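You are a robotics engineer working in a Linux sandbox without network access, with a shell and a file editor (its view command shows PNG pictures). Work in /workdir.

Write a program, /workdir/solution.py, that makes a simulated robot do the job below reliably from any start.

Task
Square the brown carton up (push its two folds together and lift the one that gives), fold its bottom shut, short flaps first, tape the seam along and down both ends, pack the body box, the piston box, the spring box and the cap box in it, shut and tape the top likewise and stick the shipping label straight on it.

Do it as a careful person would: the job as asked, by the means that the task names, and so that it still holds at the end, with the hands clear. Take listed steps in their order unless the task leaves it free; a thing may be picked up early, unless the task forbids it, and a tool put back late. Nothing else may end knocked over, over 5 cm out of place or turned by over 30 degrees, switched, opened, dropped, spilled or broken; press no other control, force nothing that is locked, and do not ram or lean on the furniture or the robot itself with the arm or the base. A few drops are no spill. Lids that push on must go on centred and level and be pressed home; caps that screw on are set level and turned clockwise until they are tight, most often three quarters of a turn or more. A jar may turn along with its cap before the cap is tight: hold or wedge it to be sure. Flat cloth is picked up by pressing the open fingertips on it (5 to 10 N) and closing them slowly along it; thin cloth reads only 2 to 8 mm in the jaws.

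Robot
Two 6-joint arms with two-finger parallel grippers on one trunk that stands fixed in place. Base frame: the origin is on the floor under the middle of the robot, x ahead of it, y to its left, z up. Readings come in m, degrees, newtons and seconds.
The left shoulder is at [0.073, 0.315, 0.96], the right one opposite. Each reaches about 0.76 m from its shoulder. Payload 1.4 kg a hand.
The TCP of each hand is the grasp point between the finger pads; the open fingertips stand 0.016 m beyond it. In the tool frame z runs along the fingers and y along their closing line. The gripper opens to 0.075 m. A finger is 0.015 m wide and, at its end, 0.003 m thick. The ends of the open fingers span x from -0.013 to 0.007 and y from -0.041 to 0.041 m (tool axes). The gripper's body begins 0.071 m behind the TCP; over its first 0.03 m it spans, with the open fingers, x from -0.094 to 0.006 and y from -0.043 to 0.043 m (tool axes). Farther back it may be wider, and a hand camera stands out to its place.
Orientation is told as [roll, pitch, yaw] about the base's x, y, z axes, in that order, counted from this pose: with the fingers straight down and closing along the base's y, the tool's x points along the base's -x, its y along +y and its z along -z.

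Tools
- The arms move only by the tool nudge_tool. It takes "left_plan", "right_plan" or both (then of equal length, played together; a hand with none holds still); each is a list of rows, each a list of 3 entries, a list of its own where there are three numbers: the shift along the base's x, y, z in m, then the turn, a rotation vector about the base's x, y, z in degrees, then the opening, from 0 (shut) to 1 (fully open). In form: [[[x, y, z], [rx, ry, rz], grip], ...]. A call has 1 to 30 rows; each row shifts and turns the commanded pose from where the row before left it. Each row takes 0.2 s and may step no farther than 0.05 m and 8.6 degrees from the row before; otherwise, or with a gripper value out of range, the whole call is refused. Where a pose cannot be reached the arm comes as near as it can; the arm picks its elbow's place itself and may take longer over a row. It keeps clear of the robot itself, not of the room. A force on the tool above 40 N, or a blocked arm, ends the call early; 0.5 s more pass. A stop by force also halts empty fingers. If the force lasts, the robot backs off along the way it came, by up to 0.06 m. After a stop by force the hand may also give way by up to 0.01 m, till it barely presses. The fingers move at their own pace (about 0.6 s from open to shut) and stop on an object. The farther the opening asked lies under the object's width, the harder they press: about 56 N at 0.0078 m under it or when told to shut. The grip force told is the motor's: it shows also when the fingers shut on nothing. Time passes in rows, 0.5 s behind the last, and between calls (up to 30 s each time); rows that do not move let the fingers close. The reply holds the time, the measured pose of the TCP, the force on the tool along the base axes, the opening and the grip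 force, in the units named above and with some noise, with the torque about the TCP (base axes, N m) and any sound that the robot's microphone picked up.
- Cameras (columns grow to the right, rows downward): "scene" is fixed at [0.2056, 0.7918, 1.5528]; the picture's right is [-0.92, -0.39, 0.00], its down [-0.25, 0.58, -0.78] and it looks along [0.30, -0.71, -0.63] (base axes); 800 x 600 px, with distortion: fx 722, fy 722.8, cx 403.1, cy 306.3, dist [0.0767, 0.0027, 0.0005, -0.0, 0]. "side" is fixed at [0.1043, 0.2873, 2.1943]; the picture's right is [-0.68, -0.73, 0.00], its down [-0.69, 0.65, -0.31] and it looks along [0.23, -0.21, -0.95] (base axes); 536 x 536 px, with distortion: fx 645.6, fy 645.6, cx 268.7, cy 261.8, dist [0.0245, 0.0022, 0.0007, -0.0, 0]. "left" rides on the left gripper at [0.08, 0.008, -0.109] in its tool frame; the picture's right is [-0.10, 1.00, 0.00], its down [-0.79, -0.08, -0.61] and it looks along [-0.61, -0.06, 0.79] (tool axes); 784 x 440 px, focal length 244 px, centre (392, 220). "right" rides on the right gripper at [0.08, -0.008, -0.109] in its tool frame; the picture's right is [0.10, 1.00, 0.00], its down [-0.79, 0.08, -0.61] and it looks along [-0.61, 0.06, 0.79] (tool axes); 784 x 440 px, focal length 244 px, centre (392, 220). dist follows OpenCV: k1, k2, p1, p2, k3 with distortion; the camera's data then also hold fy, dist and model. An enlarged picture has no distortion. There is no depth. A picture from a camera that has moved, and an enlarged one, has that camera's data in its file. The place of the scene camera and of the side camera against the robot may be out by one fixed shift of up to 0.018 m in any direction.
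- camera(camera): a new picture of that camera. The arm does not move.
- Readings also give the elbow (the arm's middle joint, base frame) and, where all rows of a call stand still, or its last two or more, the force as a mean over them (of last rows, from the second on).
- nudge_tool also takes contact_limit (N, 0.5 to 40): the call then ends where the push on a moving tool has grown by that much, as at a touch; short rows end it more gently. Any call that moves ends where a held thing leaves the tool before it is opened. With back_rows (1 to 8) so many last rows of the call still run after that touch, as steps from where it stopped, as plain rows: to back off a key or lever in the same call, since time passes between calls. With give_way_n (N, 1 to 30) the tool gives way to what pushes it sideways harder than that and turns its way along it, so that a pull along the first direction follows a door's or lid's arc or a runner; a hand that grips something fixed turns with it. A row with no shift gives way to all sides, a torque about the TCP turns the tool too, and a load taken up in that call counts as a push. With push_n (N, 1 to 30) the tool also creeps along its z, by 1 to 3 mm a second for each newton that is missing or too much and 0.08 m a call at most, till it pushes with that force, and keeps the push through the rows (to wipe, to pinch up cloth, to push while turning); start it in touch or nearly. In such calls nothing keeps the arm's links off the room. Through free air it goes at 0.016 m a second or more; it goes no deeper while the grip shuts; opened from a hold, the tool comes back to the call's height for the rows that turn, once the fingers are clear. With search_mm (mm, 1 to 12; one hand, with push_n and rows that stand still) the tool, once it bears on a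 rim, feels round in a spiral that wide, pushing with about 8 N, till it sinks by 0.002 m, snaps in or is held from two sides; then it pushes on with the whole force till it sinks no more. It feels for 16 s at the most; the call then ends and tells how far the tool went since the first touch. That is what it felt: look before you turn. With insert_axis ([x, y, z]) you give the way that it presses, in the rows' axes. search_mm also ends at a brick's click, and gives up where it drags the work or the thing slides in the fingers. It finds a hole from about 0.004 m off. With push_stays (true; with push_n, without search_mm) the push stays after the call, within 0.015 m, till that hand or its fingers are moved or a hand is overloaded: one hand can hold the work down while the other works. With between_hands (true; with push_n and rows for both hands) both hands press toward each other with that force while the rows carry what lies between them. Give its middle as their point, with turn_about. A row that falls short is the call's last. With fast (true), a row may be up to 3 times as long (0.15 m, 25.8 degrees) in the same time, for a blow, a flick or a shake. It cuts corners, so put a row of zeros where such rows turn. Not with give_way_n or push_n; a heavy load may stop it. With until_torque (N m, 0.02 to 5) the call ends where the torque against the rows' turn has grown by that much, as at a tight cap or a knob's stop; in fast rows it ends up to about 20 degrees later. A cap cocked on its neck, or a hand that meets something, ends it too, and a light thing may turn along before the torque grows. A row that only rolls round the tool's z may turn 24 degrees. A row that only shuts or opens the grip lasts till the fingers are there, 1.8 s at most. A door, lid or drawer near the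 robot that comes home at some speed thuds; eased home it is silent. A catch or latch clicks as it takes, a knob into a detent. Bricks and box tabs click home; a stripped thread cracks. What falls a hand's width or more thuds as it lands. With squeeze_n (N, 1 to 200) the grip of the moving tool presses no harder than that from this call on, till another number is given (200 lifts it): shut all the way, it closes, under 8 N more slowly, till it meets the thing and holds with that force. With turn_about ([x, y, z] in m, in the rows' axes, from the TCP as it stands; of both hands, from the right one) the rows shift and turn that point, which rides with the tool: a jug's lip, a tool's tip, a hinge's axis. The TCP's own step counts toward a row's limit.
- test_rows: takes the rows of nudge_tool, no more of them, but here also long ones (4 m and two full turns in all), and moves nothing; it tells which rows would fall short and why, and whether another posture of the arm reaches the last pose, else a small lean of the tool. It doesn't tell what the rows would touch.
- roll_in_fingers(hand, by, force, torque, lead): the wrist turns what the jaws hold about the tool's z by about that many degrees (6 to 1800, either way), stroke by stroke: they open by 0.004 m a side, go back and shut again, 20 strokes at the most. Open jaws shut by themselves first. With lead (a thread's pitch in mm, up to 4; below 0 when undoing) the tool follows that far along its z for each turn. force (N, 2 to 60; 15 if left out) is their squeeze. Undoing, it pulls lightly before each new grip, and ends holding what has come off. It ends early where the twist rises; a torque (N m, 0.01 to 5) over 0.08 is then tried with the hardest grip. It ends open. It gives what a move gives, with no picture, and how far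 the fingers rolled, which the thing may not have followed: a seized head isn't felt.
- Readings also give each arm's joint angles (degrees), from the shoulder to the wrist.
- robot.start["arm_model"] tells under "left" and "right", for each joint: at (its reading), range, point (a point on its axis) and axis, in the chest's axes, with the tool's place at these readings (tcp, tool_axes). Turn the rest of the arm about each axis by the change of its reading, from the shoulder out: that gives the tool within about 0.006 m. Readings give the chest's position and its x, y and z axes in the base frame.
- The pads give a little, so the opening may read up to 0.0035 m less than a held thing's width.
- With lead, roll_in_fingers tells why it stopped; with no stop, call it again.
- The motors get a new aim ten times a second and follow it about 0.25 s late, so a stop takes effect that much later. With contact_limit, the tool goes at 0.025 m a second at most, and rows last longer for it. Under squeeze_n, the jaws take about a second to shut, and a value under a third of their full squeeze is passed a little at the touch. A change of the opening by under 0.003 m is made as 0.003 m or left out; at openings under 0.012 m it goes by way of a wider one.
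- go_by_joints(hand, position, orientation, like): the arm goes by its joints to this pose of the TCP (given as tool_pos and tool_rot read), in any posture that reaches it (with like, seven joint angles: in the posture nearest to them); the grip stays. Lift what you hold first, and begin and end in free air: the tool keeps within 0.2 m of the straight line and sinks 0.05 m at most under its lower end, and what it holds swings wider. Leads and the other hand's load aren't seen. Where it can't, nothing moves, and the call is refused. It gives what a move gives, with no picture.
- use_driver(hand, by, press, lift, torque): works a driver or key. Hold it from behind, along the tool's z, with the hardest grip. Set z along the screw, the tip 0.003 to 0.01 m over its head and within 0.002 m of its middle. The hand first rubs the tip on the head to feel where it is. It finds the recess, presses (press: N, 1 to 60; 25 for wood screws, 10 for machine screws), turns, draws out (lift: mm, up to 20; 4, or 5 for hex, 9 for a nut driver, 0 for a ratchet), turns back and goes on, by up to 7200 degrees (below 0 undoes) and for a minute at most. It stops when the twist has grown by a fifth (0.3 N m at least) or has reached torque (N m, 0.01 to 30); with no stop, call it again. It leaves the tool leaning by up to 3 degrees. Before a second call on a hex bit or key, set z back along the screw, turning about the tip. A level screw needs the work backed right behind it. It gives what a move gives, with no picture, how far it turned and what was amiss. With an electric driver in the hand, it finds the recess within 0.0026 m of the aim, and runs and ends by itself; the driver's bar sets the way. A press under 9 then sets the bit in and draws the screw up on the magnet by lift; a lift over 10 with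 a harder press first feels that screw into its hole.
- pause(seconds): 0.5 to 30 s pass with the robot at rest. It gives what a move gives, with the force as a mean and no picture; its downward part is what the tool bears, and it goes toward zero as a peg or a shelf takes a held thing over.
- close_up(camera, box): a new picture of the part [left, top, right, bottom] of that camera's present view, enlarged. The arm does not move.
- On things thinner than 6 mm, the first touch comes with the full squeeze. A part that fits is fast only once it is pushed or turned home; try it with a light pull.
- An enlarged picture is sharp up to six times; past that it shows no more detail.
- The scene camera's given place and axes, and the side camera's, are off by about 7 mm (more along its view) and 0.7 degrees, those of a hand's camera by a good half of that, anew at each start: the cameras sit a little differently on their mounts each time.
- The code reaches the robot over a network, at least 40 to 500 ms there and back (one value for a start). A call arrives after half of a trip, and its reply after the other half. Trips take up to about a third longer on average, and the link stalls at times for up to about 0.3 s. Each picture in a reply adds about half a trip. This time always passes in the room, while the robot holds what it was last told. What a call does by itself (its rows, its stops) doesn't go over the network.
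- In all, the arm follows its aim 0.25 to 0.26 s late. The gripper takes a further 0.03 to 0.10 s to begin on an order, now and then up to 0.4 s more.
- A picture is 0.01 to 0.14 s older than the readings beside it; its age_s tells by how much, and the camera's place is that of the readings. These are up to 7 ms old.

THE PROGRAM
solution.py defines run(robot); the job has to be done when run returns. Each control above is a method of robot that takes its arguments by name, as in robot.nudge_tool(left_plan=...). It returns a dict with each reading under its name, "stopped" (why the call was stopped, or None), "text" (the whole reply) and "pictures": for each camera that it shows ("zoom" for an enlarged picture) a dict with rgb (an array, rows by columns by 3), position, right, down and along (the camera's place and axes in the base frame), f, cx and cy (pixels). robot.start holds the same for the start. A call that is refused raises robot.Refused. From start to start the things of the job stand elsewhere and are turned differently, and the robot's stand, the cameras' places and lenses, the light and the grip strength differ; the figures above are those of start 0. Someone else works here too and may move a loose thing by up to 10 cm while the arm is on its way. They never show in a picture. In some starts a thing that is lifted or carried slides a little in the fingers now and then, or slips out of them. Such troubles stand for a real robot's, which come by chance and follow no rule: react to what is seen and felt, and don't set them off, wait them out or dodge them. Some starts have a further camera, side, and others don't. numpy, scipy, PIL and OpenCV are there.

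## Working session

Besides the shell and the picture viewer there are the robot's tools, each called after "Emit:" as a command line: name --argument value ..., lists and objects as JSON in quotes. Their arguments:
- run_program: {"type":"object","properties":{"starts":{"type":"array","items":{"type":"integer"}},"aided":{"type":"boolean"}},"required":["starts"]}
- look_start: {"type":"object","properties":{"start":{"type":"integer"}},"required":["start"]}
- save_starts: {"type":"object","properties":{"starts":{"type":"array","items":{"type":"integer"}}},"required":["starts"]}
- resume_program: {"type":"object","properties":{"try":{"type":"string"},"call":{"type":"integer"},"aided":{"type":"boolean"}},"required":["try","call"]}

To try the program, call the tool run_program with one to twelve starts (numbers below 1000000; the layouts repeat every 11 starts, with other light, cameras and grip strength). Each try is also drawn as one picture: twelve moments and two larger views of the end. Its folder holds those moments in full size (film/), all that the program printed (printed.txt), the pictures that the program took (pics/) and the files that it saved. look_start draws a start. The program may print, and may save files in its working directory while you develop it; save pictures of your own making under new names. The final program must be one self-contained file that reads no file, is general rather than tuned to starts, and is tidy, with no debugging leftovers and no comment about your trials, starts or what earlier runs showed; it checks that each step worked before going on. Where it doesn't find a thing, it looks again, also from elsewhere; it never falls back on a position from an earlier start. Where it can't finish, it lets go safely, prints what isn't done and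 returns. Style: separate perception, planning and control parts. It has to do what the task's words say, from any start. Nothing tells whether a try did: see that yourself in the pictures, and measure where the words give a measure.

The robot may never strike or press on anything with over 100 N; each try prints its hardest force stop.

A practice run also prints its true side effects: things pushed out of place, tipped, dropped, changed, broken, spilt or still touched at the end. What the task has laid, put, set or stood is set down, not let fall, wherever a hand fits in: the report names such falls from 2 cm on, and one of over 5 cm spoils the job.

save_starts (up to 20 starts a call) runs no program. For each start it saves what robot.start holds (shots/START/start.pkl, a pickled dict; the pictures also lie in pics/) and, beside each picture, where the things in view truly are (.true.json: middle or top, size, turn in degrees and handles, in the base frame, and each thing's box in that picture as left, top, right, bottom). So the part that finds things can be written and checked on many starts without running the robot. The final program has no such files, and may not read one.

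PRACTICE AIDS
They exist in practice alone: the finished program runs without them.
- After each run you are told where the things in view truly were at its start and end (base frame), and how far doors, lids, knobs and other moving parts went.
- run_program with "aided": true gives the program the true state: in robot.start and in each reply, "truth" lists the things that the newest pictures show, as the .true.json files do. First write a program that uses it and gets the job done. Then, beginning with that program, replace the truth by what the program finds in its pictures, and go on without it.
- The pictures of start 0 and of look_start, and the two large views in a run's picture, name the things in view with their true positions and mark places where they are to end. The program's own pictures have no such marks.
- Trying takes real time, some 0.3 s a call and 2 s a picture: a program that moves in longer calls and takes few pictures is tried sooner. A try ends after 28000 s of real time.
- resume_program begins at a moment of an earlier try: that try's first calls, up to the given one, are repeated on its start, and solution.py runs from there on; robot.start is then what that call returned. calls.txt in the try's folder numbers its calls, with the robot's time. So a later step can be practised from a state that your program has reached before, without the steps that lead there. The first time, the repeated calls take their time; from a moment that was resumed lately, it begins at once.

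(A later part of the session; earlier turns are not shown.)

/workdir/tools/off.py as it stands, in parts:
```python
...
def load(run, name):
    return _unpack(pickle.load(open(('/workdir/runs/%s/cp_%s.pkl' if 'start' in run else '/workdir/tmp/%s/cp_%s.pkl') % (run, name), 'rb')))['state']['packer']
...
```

View /workdir/tmp/tops.png

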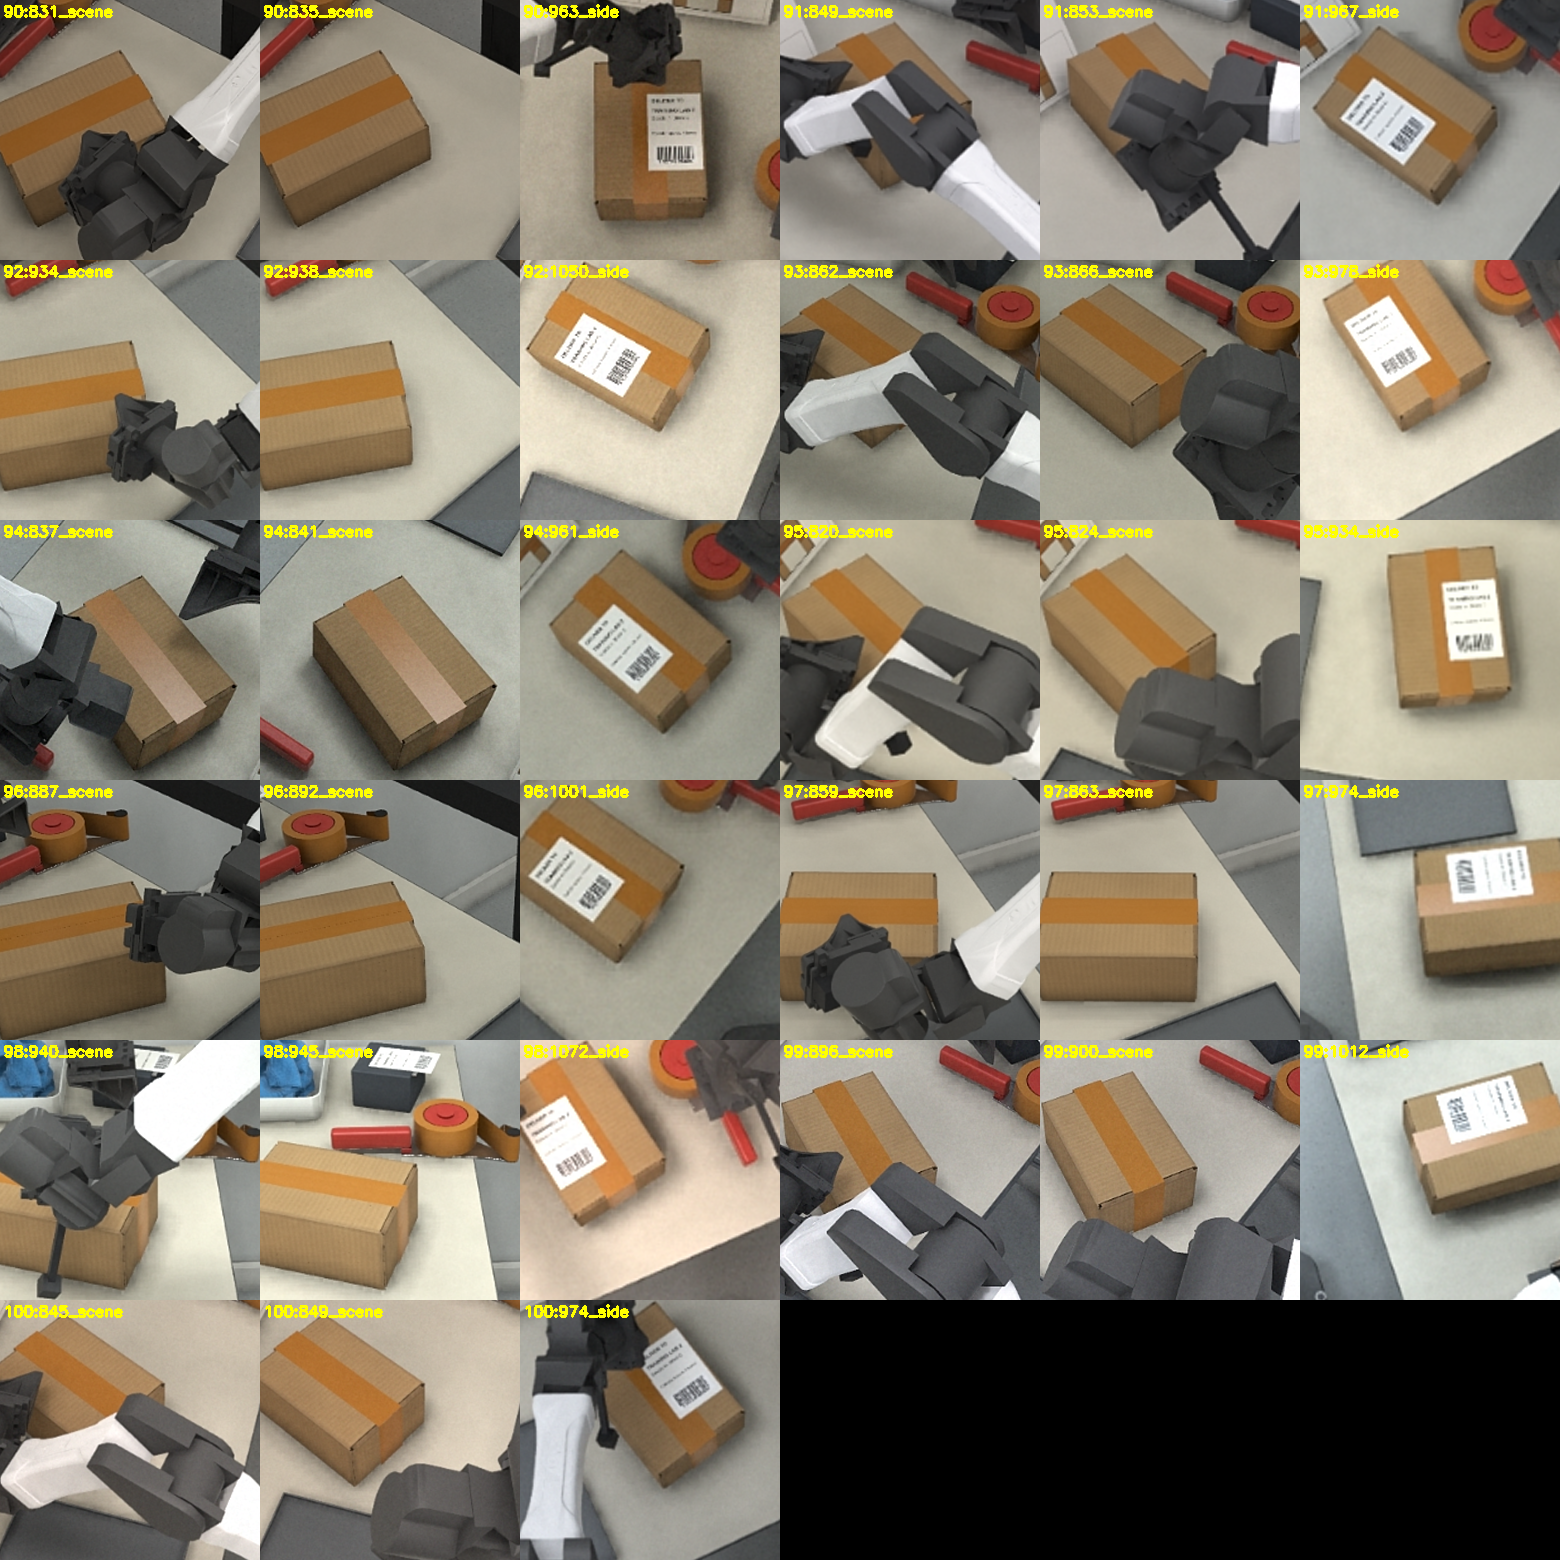

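View /workdir/tmp/top91.png

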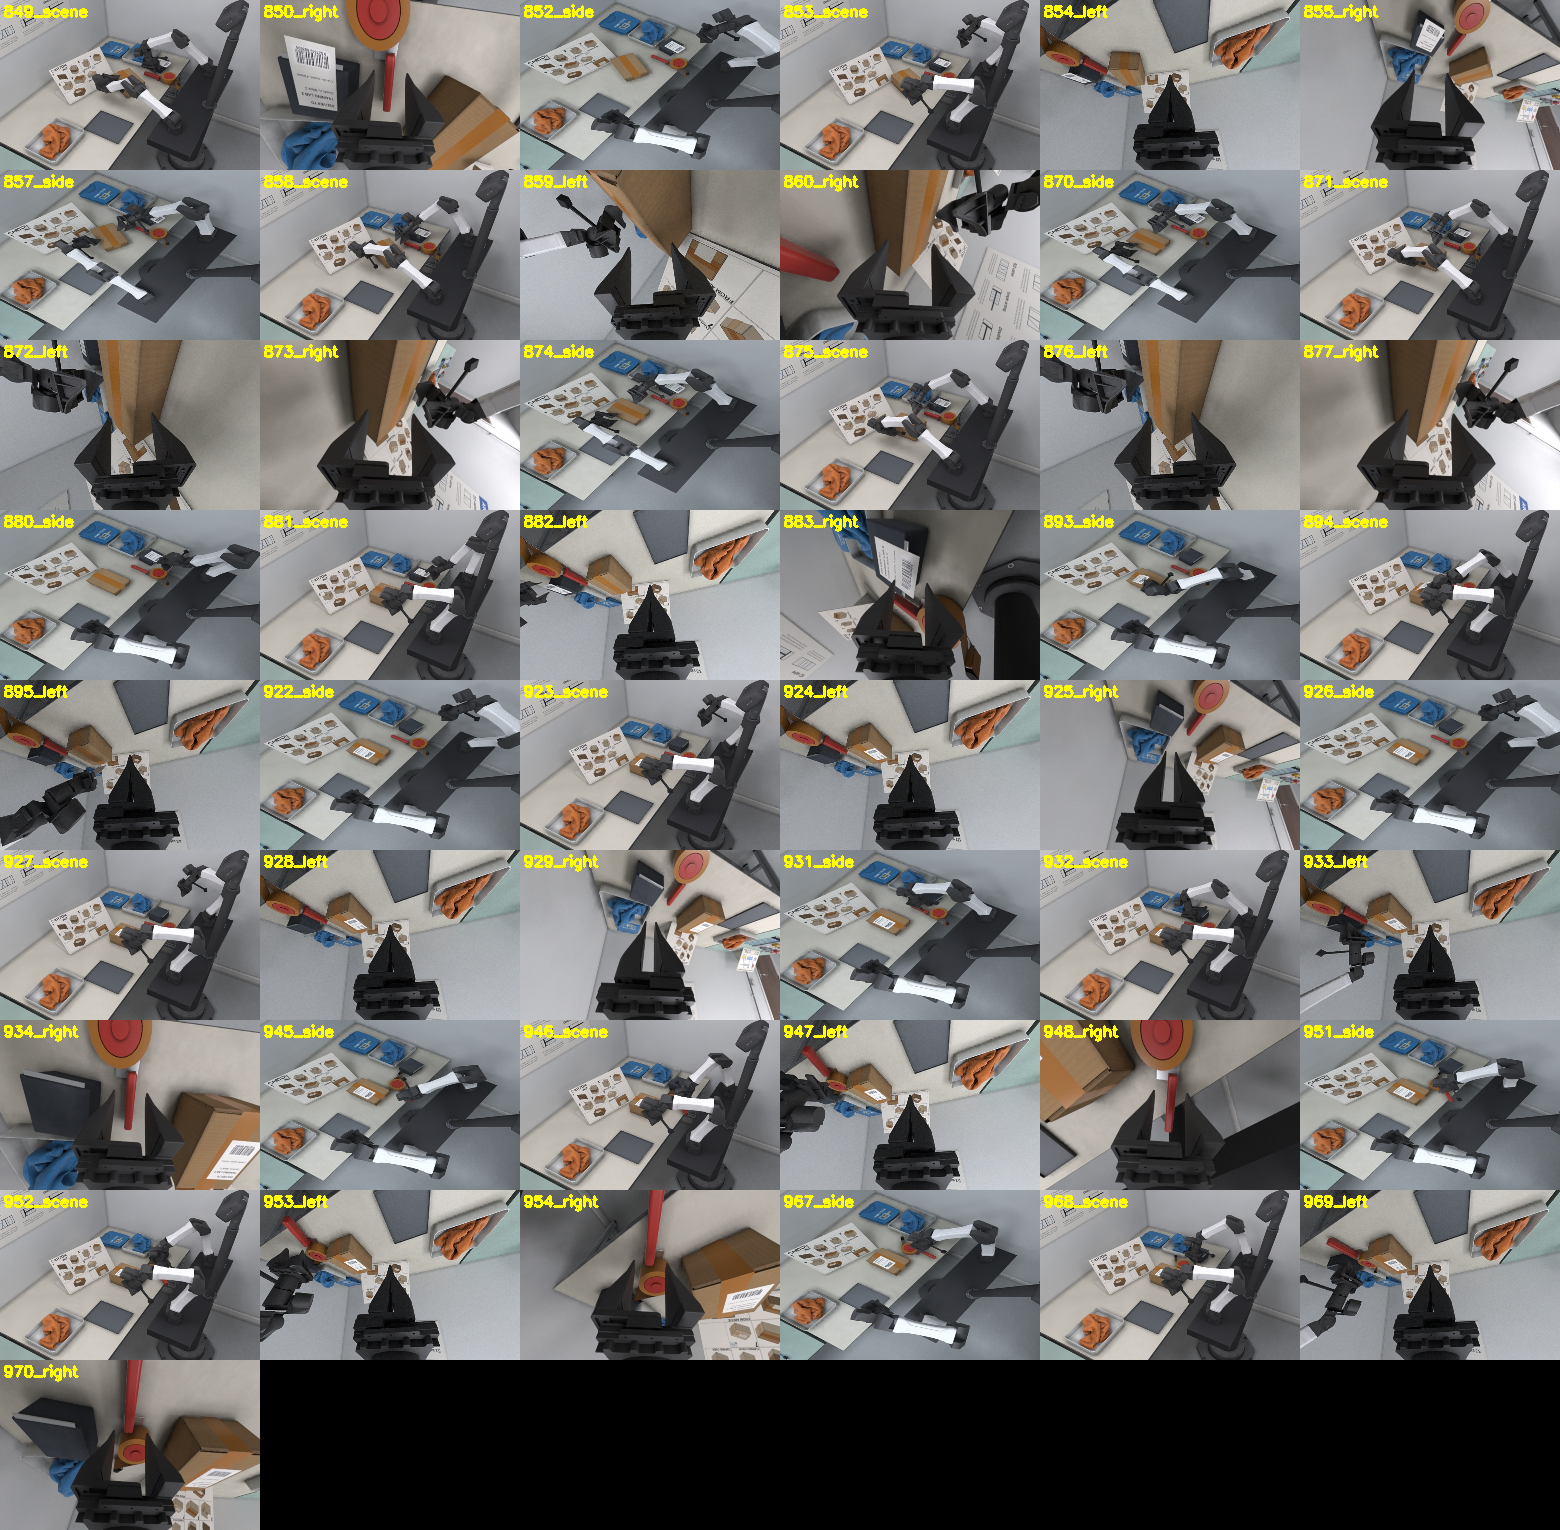

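```bash
cd /workdir; n=0; m=0; for d in runs/*_start*; do if [ -d $d/pics ] && ls $d/pics | grep -q "scene.png"; then if ls $d/pics | grep -q "side.png"; then n=$((n+1)); else m=$((m+1)); echo "no side: $d"; fi; fi; done; echo "with side $n, without $m"; for d in shots/*; do ls $d/pics 2>/dev/null | grep -q side || echo "shot without side: $d"; done | head; ls shots | wc -l; grep -n "side'" solution.py; grep -n "'pictures'" solution.py; ls *.md notes* 2>/dev/null; ls runs | sed 's/_start.*//' | sort | uniq -c | tail -22
```

```text
with side 204, without 0
20
809:        self.fixed = [name for name in ('side', 'scene') if name in pictures]
808:        pictures = arms.robot.start['pictures']
2144:        return reply['pictures'][camera if box is None else 'zoom']
      1 062
      1 063
      1 064
      1 065
      1 066
     12 067
     11 068
     11 069
      6 070
     11 071
     11 072
     12 073
     12 074
     12 075
      6 076
      1 077
      1 078
      1 079
     12 080
      7 081
      6 082
     12 083
```

```bash
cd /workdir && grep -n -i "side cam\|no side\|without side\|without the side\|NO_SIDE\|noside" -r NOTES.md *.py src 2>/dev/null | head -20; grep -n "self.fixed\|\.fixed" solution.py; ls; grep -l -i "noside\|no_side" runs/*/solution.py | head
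```

```text
809:        self.fixed = [name for name in ('side', 'scene') if name in pictures]
811:        self.error = {name: np.zeros(6) for name in self.fixed + list(SIDE)}
873:        arms, names = self.arms, list(self.cameras.fixed)
2222:            views += eyes.take(*eyes.cameras.fixed, *SIDE)
2236:            views = eyes.take(*eyes.cameras.fixed, *SIDE)
NOTES.md
__pycache__
exp
old
pics
runs
shots
solution.py
src
start0
tmp
tools
```

```bash
cd /workdir && sed -n 795,1000p solution.py
```

```text
# Perception: the cameras and where things are
# ---------------------------------------------------------------------------

ROBOT_LOOKS = [(Box(Pose((0.02, 0, 0.897)), (0.11, 0.44, 0.028)), 'dark'), (Box(Pose((-0.02, 0, 1.4)), (0.04, 0.04, 0.5)), 'dark')]
FIXED_ERROR, MOUNT_ERROR = [0.01, 0.01, 0.015] + [0.6] * 3, [0.003, 0.003, 0.005] + [0.3] * 3
ARM_ERROR = [0.5, 0.4, 0.4, 2.0, 1.6, 2.4, 0.008, 0.003, 0.002]
ROUGH, FINE = (0.04, 0.025, 0.015), (0.015, 0.008, 0.004, 0.004)


class Cameras:
    """Takes views, and works out how far the cameras and the arms' joints are from what is told of them."""

    def __init__(self, arms):
        pictures = arms.robot.start['pictures']
        self.fixed = [name for name in ('side', 'scene') if name in pictures]
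        self.mount = {hand: arms.pose(hand).inv() * picture_pose(pictures[hand]) for hand in SIDE}
        self.error = {name: np.zeros(6) for name in self.fixed + list(SIDE)}
        self.white = {}

    def take(self, arms, name):
        view = View(name, arms.picture(name), np.vstack([arms.spheres(hand) for hand in SIDE]), self.white.get(name))
        self.white[name] = view.white
        view.pose = self.place(view, self.error, arms.offset)
        return view

    def place(self, view, error, offset):
        name, pose = view.camera, view.given
        if name in SIDE:
            pose = forward(name, true_joints(name, pose * self.mount[name].inv(), offset[name])) * self.mount[name]
        return pose * Pose(error[name][:3], from_rotvec(error[name][3:]))

    def align(self, arms, world, views, reaches):
        """Make all views agree with each other, by the errors of the cameras and joints and the places of the things."""
        things, names = world.things(), list(self.error)
        spread = np.concatenate([MOUNT_ERROR if name in SIDE else FIXED_ERROR for name in names] + 2 * [ARM_ERROR] + len(things) * [(0.03, 0.03, 15)])
        values = np.concatenate([*self.error.values(), *arms.offset.values(), np.zeros(3 * len(things))])

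        def state(trial):
            errors, offsets, moves = np.split(trial, [6 * len(names), -3 * len(things)])
            poses = {name: slid(things[name], *move) for name, move in zip(things, moves.reshape(-1, 3))}
            return dict(zip(names, errors.reshape(-1, 6))), dict(zip(SIDE, offsets.reshape(2, -1))), poses

        def parts(poses):
            return [part for name, pose in poses.items() for part in world.looks(name, pose)]

        def misses(trial):
            error, offset, poses = state(trial)
            frames = frames_of(parts(poses))
            return np.concatenate([match.misses(frames, self.place(match.view, error, offset)) for match in matches])

        for reach in reaches:
            shown = parts(state(values)[2])
            matches = [Matches(view, shown, ROBOT_LOOKS, reach) for view in views]
            values, _ = solve(misses, values, spread, max(1.0, reach / 0.005), 2)
            self.error, arms.offset, poses = state(values)
            for view in views:
                view.pose = self.place(view, self.error, arms.offset)
        for name, pose in poses.items():
            world.note(name, pose)
        return (np.abs(misses(values)) < 2).sum() / (sum(len(match.expected) for match in matches) + 5)


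class Eyes:
    """Keeps the world's things where the cameras see them."""

    LEAST_MARK = {'carton': 0.3, 'gun': 0.25, 'label': 0.25, **dict.fromkeys(GOODS, 0.2), 'tray': 0.1}
    LEAST_SUPPORT, GOOD_SUPPORT = {'gun': 0.35}, 0.65
    TRUST = 0.03  # by how much another state has to fit better than the expected one

    def __init__(self, arms, world):
        self.arms, self.world, self.cameras = arms, world, Cameras(arms)
        self.support = 0.0  # the share of the outline that showed of the thing followed last

    def take(self, *names):
        return [self.cameras.take(self.arms, name) for name in names]

    def look(self, name):
        """New views of a thing: from the fixed cameras, and from each hand that bears nothing and faces it."""
        arms, names = self.arms, list(self.cameras.fixed)
        corners = np.vstack([box.corners() for box, _ in self.world.looks(name, self.world.things()[name])])
        for hand in SIDE:
            right, down, along = ((arms.pose(hand) * self.cameras.mount[hand]).inv() * corners).T
            facing = (np.abs(right) < 1.55 * along) & (down > -0.88 * along) & (down < 0.3 * along) & (along < 0.7)
            if facing.mean() > 0.3 and hand in arms.idle():
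                names.append(hand)
        return self.take(*names)

    def others(self, name):
        return ROBOT_LOOKS + [part for other, pose in self.world.things().items() if other != name for part in self.world.looks(other, pose)]

    def discover(self, views):
        """Search the whole bench for the things as they lie before the job. Gives the names of those that do not show."""
        world = self.world
        for name in self.LEAST_MARK:
            if name in world.things() or (name == 'tray' and len(world.goods) < len(GOODS)):
                continue
            lying = Pose((-WIDTH / 2 if name == 'carton' else 0, 0, TABLE_Z + HEIGHTS[name]))
            near, radius = (np.mean([pose.p for pose in world.goods.values()], axis=0), 0.05) if name == 'tray' else ((0.5, 0), 0.8)
            place, mark = search(views, world.looks(name, lying), [box for box, _ in self.others(name)], near, radius)
            if mark > self.LEAST_MARK[name]:
                world.note(name, place * lying)
                if name == 'carton':
                    self.cameras.align(self.arms, world, views, ROUGH + FINE[1:2])
        return [name for name in self.LEAST_MARK if name not in world.things()]

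    def calibrate(self, views):
        """Make many views agree, and read off them what only shows then. Tells whether they do agree."""
        world = self.world
        self.cameras.align(self.arms, world, views, ROUGH + FINE[:2])
        boxes = [box for box, _ in self.others('carton')]
        turned = world.carton * Pose((WIDTH, 0, 0), rot(Z, 180))
        world.carton = max(world.carton, turned, key=lambda pose: self._slit(views, pose, boxes))
        support = self.cameras.align(self.arms, world, views, FINE)
        white = bench_map(views, 'white', TABLE_Z, boxes + world.carton_boxes())[:, np.abs(BENCH_Y - world.tray.p[1] + 0.3) < 0.4]
        rise = np.convolve(white.mean(axis=1), [1, 1, 1, 0, -1, -1, -1], 'same')
        world.edge = BENCH_X[np.where((BENCH_X > 0.19) & (BENCH_X < world.tray.p[0] - TRAY_HALF[1]), rise, -1).argmax()] + 0.008
        world.gun_home = world.gun
        return support > 0.65

    @staticmethod
    def _slit(views, blank, boxes):
        """How dark a line shows where the upper flaps of a blank in this pose would part."""
        points = blank * np.array([(WIDTH - LENGTH / 2 + x, end * y, 0.011) for x in (-0.012, 0, 0.012) for end in (1, -1) for y in np.linspace(0.06, 0.115, 6)])
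        dips = [0.0]
        for view in views:
            left, line, right = view.share('light', view.project(points)[None]).reshape(3, -1)
            dips += list(((left + right) / 2 - line)[view.shows(points, boxes).reshape(3, -1).all(axis=0)])
        return np.mean(dips)

    def _fit(self, name, views, pose, opening, flaps, reaches):
        """A thing's pose, and the carton's opening and flaps, fitted from these; with the share of the outline that shows there."""
        def state(values):
            if len(values) == 3:
                return slid(pose, *values), opening, flaps
            return slid(pose, *values[:3]), opening + values[3], {key: flaps.get(key, 0.0) + more for key, more in zip(FLAPS, values[4:])}

        spread = [0.03, 0.03, 15]
        if name == 'carton' and opening > 5:
            spread += [self.world.slack()] + [3 if abs(wrap(flaps.get(key, 0), 90)) < 15 else 10 for key in FLAPS]
        values, doubt, support = fit(views, lambda values: looks(name, *state(values)), spread, self.others(name), reaches)
        return support * min(1.0, 0.004 / doubt[:2].max()), *state(values)

    def _guesses(self, name, views, pose, opening, flaps):
        """Poses to fit a thing from that is not where it was: the same way up, wherever its colours show nearby."""
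        corners = np.vstack([box.corners() for box, _ in looks(name, pose, opening, flaps)])
        middle = Pose((*(corners.min(axis=0) + corners.max(axis=0))[:2] / 2, 0), rot(Z, heading(pose.R[:, np.abs(pose.R[2]).argmin()])))
        parts = looks(name, middle.inv() * pose, opening, flaps)
        if name == 'carton':
            half = np.abs(middle.inv() * corners).max(axis=0)
            parts = [(Box(Pose((0, 0, (half[2] + TABLE_Z) / 2)), (*half[:2], 0)), 'brown')]
        place, _ = search(views, parts, [box for box, _ in self.others(name)], middle.p, 0.25)
        turn = heading(place.R[:, 0]) - heading(middle.R[:, 0])
        turns = [0, wrap(turn, 180) if name == 'carton' or name in GOODS else turn]
        return [Pose(place.p, rot(Z, turn) @ middle.R) * middle.inv() * pose for turn in turns]

    def follow(self, name, *states, views=None):
        """See where a thing is now. For the carton, further (pose, opening, flaps) that it may have can be given. Tells whether it showed."""
        world, views = self.world, views or self.look(name)
        states = [(world.things()[name], world.opening, world.flaps), *states]
        fits = [self._fit(name, views, *state, FINE) for state in states]
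        if max(found[0] for found in fits) < self.GOOD_SUPPORT:
            for pose, *shape in states:
                fits += [self._fit(name, views, guess, *shape, ROUGH + FINE[1:]) for guess in [pose] + self._guesses(name, views, pose, *shape)]
        self.support, pose, opening, flaps = max(fits, key=lambda found: found[0] + self.TRUST * (found is fits[0]))
        if self.support < self.LEAST_SUPPORT.get(name, 0.5):
            return False
        world.note(name, pose)
        world.opening, world.flaps = opening, flaps
        return True

    def review(self, names, views):
        """Follow these things in these views. Tells whether one of them has been moved."""
        before = self.world.things()
        for name in names:
            self.follow(name, views=views)
        return any(before[name].gap(self.world.things()[name])[0] > 0.015 for name in names)

    def on_feeder(self):
        """Whether the label still shows on its feeder."""
        points = self.world.label * np.array([(x, y, 0) for x in np.linspace(-0.025, 0.025, 4) for y in np.linspace(0, 0.045, 4)])
        boxes = [box for box, _ in self.others('label')]
        white = np.concatenate([view.share('white', view.project(points)[None])[0][view.shows(points, boxes)] for view in self.look('label')])
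        return len(white) > 4 and white.mean() > 0.4

    def laid_label(self, place):
        """The pose of the label near this place on the carton, or None if it does not show there."""
        def shape(values):
            return [(Box(slid(place, *values), LABEL_HALF), 'white')]

        values, _, support = fit(self.look('carton'), shape, [0.03, 0.03, 15], ROBOT_LOOKS, ROUGH[1:] + FINE[1:])
        return slid(place, *values) if support > 0.35 else None

    def patch(self, hand, name, place):
        """Which spots of a hand's picture, round about the box that it holds at this place, have that box's colour."""
        view = self.cameras.take(self.arms, hand)
        corners = view.project(Box(self.arms.pose(hand) * place, GOODS_HALF + 0.012).corners())
        grid = np.meshgrid(*np.linspace(corners.min(axis=0), corners.max(axis=0), 48).T)
        return view.share(GOODS[name], np.dstack(grid)) > 0.5


# ---------------------------------------------------------------------------
# Planning: where the hands go for each step
# ---------------------------------------------------------------------------

NATURAL = [(-15, 80), (-55, 55), (-110, 110)]
```

```bash
cd /workdir; nproc; for r in 062 063 064 065 066 070 076 077 078 079 080 081 082 083; do d=$(ls -d runs/${r}_* | head -1); echo "$r n=$(ls -d runs/${r}_* | wc -l) calls=$(wc -l < $d/calls.txt) pics=$(ls $d/pics | grep -c png) first=$(stat -c %y $d/solution.py | cut -c6-19) last=$(stat -c %y $(ls -t runs/${r}_*/film.png | head -1) | cut -c6-19)"; done; ls -lt --time-style=full-iso old | head -12; ls tools src
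```

```text
2
062 n=1 calls=61 pics=11 first=12-26 17:24:42 last=01-01 00:00:00
063 n=1 calls=170 pics=17 first=12-26 17:29:27 last=01-01 00:00:00
064 n=1 calls=479 pics=44 first=12-26 17:36:52 last=01-01 00:00:00
065 n=1 calls=473 pics=1 first=12-26 17:55:34 last=01-01 00:00:00
066 n=1 calls=638 pics=36 first=12-26 18:10:25 last=01-01 00:00:00
070 n=6 calls=117 pics=54 first=12-26 21:37:57 last=01-01 00:00:00
076 n=6 calls=932 pics=382 first=12-27 03:23:00 last=01-01 00:00:00
077 n=1 calls=478 pics=30 first=12-27 04:18:40 last=01-01 00:00:00
078 n=1 calls=416 pics=17 first=12-27 04:42:03 last=01-01 00:00:00
079 n=1 calls=417 pics=17 first=12-27 04:44:34 last=01-01 00:00:00
080 n=12 calls=1090 pics=460 first=12-27 04:49:56 last=01-01 00:00:00
081 n=7 calls=112 pics=60 first=12-27 05:58:21 last=01-01 00:00:00
082 n=6 calls=357 pics=137 first=12-27 06:08:05 last=01-01 00:00:00
083 n=12 calls=942 pics=375 first=12-27 06:32:54 last=01-01 00:00:00
total 548
drwxr-xr-x 2 agent agent   4096 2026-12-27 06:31:44.684753542 +0000 v83
-rw-r--r-- 1 agent agent 157149 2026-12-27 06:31:44.680249792 +0000 final_083.py
drwxr-xr-x 2 agent agent   4096 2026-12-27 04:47:39.224287893 +0000 v80
-rw-r--r-- 1 agent agent 156389 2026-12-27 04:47:39.195228387 +0000 final_080.py
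drwxr-xr-x 2 agent agent   4096 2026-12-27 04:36:43.038170050 +0000 v76
-rw-r--r-- 1 agent agent 156050 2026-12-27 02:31:17.518754044 +0000 final_075.py
drwxr-xr-x 2 agent agent   4096 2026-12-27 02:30:59.113551657 +0000 v75
drwxr-xr-x 2 agent agent   4096 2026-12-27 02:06:04.100570695 +0000 v74
drwxr-xr-x 2 agent agent   4096 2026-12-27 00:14:27.261860217 +0000 v73
drwxr-xr-x 2 agent agent   4096 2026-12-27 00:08:18.368359554 +0000 v72
drwxr-xr-x 2 agent agent   4096 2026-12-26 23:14:22.094963548 +0000 v71
src:
control.py
dev.py
geom.py
head.py
keys.py
main.py
model.py
plan.py
sight.py
space.py
steps.py
vision.py
world_dev.py

tools:
blog.sh
cp.py
dr.sh
dry.py
dryall.sh
ends.py
final.py
fitk.py
last.sh
lib.py
lint.py
mk.sh
mont.py
off.py
rect.py
s.sh
sum.sh
t.sh
tape.py
```

```bash
cd /workdir && python - <<'E'
import json
for s in range(90,102):
    c=json.load(open(f'runs/083_start{s}/pics/000_scene.json')); d=json.load(open(f'runs/083_start{s}/pics/000_side.json'))
    print(s,s%11,c['position'],c['f'],'| side',d['position'])
E
sed -n 2195,2275p solution.py
```

```text
90 2 [0.8161, 0.389, 1.6589] 552.1 | side [0.1074, -0.0966, 1.8165]
91 3 [-0.165, 1.1435, 2.1109] 803.8 | side [0.2232, 0.2072, 1.8555]
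92 4 [0.8794, 0.6611, 1.8633] 776.4 | side [0.2959, 0.1772, 1.7912]
93 5 [0.2584, 0.7584, 1.6394] 599.2 | side [0.2299, 0.1565, 1.8839]
94 6 [0.6462, -0.4548, 1.6542] 581.2 | side [0.1178, 0.2751, 2.1465]
95 7 [0.1641, 0.6511, 1.6613] 446.2 | side [0.2252, 0.0539, 1.8989]
96 8 [0.9838, 0.6655, 1.3984] 612.5 | side [0.3439, 0.3281, 1.813]
97 9 [0.7372, 0.6214, 1.5057] 602.6 | side [0.39, -0.4451, 1.8191]
98 10 [0.4648, 0.8788, 1.4133] 571.4 | side [0.2857, 0.1068, 1.8408]
99 0 [0.1403, 0.5956, 1.6911] 667.9 | side [0.3364, -0.2574, 1.8573]
100 1 [0.2475, 0.6263, 1.7053] 682.7 | side [0.1161, 0.0553, 2.2499]
101 2 [0.8417, 0.5895, 1.6845] 648.2 | side [-0.009, 0.2041, 2.2276]
        self.eyes.follow('carton', *self.maybe)
        arms.travel(world.room(), **{hand: REST[hand] for hand in arms.idle()})
        if self.taken:
            self.put_back(stopped_at, *self.taken)
        self.find('carton', *self.maybe)

    def put_back(self, stopped_at, name, place, grasp):
        """Return a thing to where it lay, or see where it is if it has left the hand."""
        arms, hand = self.arms, 'right' if name == 'gun' else 'left'
        if arms.held[hand] is None:
            self.taken = None
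            below = stopped_at[hand] * grasp.inv()
            self.world.note(name, Pose((*below.p[:2], place.p[2]), rot(Z, heading(below.R[:, 0]))))
            self.find(name, (place, self.world.opening, self.world.flaps))
        elif name == 'gun':
            self.put_gun(place)
        else:
            self.return_goods(name, place, grasp)
        arms.travel(self.world.room(), **REST)

    # Looking and getting about

    def survey(self):
        """Find all things, and tune the cameras and the arms to each other on them; anew if one is moved meanwhile."""
        arms, eyes, world, views = self.arms, self.eyes, self.world, []
        for lookout in LOOKOUTS:
            arms.travel(UNKNOWN_ROOM, **lookout)
            views += eyes.take(*eyes.cameras.fixed, *SIDE)
            missing = eyes.discover(views)
            if not missing:
                break
        else:
            raise Failed('the %s is not to be seen' % missing[0])
        arms.travel(world.room(), **REST)
        for _ in range(3):
            for hand in SIDE:
                for pose in plan_survey(world, hand, arms.joints(hand), 12):
                    arms.travel(world.room(), **{hand: pose})
                    views += eyes.take(hand)
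                arms.travel(world.room(), **{hand: REST[hand]})
            agreed = eyes.calibrate(views)
            views = eyes.take(*eyes.cameras.fixed, *SIDE)
            if not eyes.review(['carton', 'gun', 'label', *GOODS], views) and agreed:
                return
        raise Failed('the pictures do not agree')

    def find(self, name, *states):
        """See where a thing is; where it does not show, look again from elsewhere."""
        arms, world = self.arms, self.world
        if self.eyes.follow(name, *states):
            return
        idle, target = arms.idle(), world.things()[name].p
        arms.travel(world.room(), **{hand: REST[hand] for hand in idle})
        if self.eyes.follow(name, *states):
            return
        for hand in idle:
            arms.travel(world.room(), **{hand: plan_look(world.room(), hand, target, target + (-0.14, 0.2 * SIDE[hand], 0.27), arms.shape(hand))})
            found = self.eyes.follow(name, *states)
            arms.travel(world.room(), **{hand: REST[hand]})
            if found:
                return
        raise Failed('the %s is not to be seen' % name)

    def close_in(self, name, go, within=0.005):
        """Plan and go near a thing by `go`, and anew if it is then seen elsewhere. Gives what `go` gives."""
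        for _ in range(4):
            before, plan = self.world.things()[name], go()
            goals = dict(self.arms.goal)
            self.find(name)
            distance, angle = before.gap(self.world.things()[name])
            if distance + 0.001 * angle < within and all(goals[hand] is self.arms.goal[hand] for hand in SIDE):
                return plan
        raise Failed('the %s does not stay in place' % name)

    def approach(self, grips, **goals):
        """Travel to free poses near the given ones; each goal is a pose and the way to stand off from it."""
        room = self.world.room()
        self.arms.travel(room, **{hand: standing_off(room, hand, *goal, hand_spheres(grips[hand] * FULL_OPENING)) for hand, goal in goals.items()},
                         grips=grips)

    def withdraw(self, **shifts):
```

```bash
cd /workdir && cp old/final_083.py solution.py && cat >> solution.py <<'E'


# TEST WRAPPER ONLY: the same program with the side camera hidden, and a time limit.
import time as _time

_job = run


class _NoSide:
    def __init__(self, robot):
        self._robot, self._began, self._calls = robot, _time.time(), 0
        self.Refused = robot.Refused
        self.start = dict(robot.start)
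        self.start.pop('truth', None)
        self.start['pictures'] = {name: picture for name, picture in robot.start['pictures'].items() if name != 'side'}

    def __getattr__(self, name):
        method = getattr(self._robot, name)

        def call(*args, **named):
            self._calls += 1
            if _time.time() - self._began > 3150 or self._calls > 1200:
                raise RuntimeError('test time limit after %d calls' % self._calls)
            assert 'side' not in args and named.get('camera') != 'side'
            return method(*args, **named)
        return call


def run(robot):
    _job(_NoSide(robot))
E
python -c "import solution" && grep -n "robot\.\|robot," old/final_083.py | head -30
```

```text
808:        pictures = arms.robot.start['pictures']
1129:    """Where the gun waits with its nose toward the robot, out of the way, and how the hand holds it for taping."""
1884:        self.reading = robot.start
1951:            self.reading = self.robot.go_by_joints(hand=hand, position=order.p.tolist(), orientation=to_rpy(order.R).tolist(),
1954:        except self.robot.Refused:
1996:        self.reading = self.robot.nudge_tool(**{hand + '_plan': rows for hand, rows in plans.items()}, **options)
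2100:        self.reading = self.robot.pause(seconds=seconds)
2143:        reply = self.robot.camera(camera=camera) if box is None else self.robot.close_up(camera=camera, box=[int(v) for v in box])
3049:            except (Failed, self.arms.robot.Refused) as trouble:
3059:        except (Failed, robot.Refused) as trouble:
```

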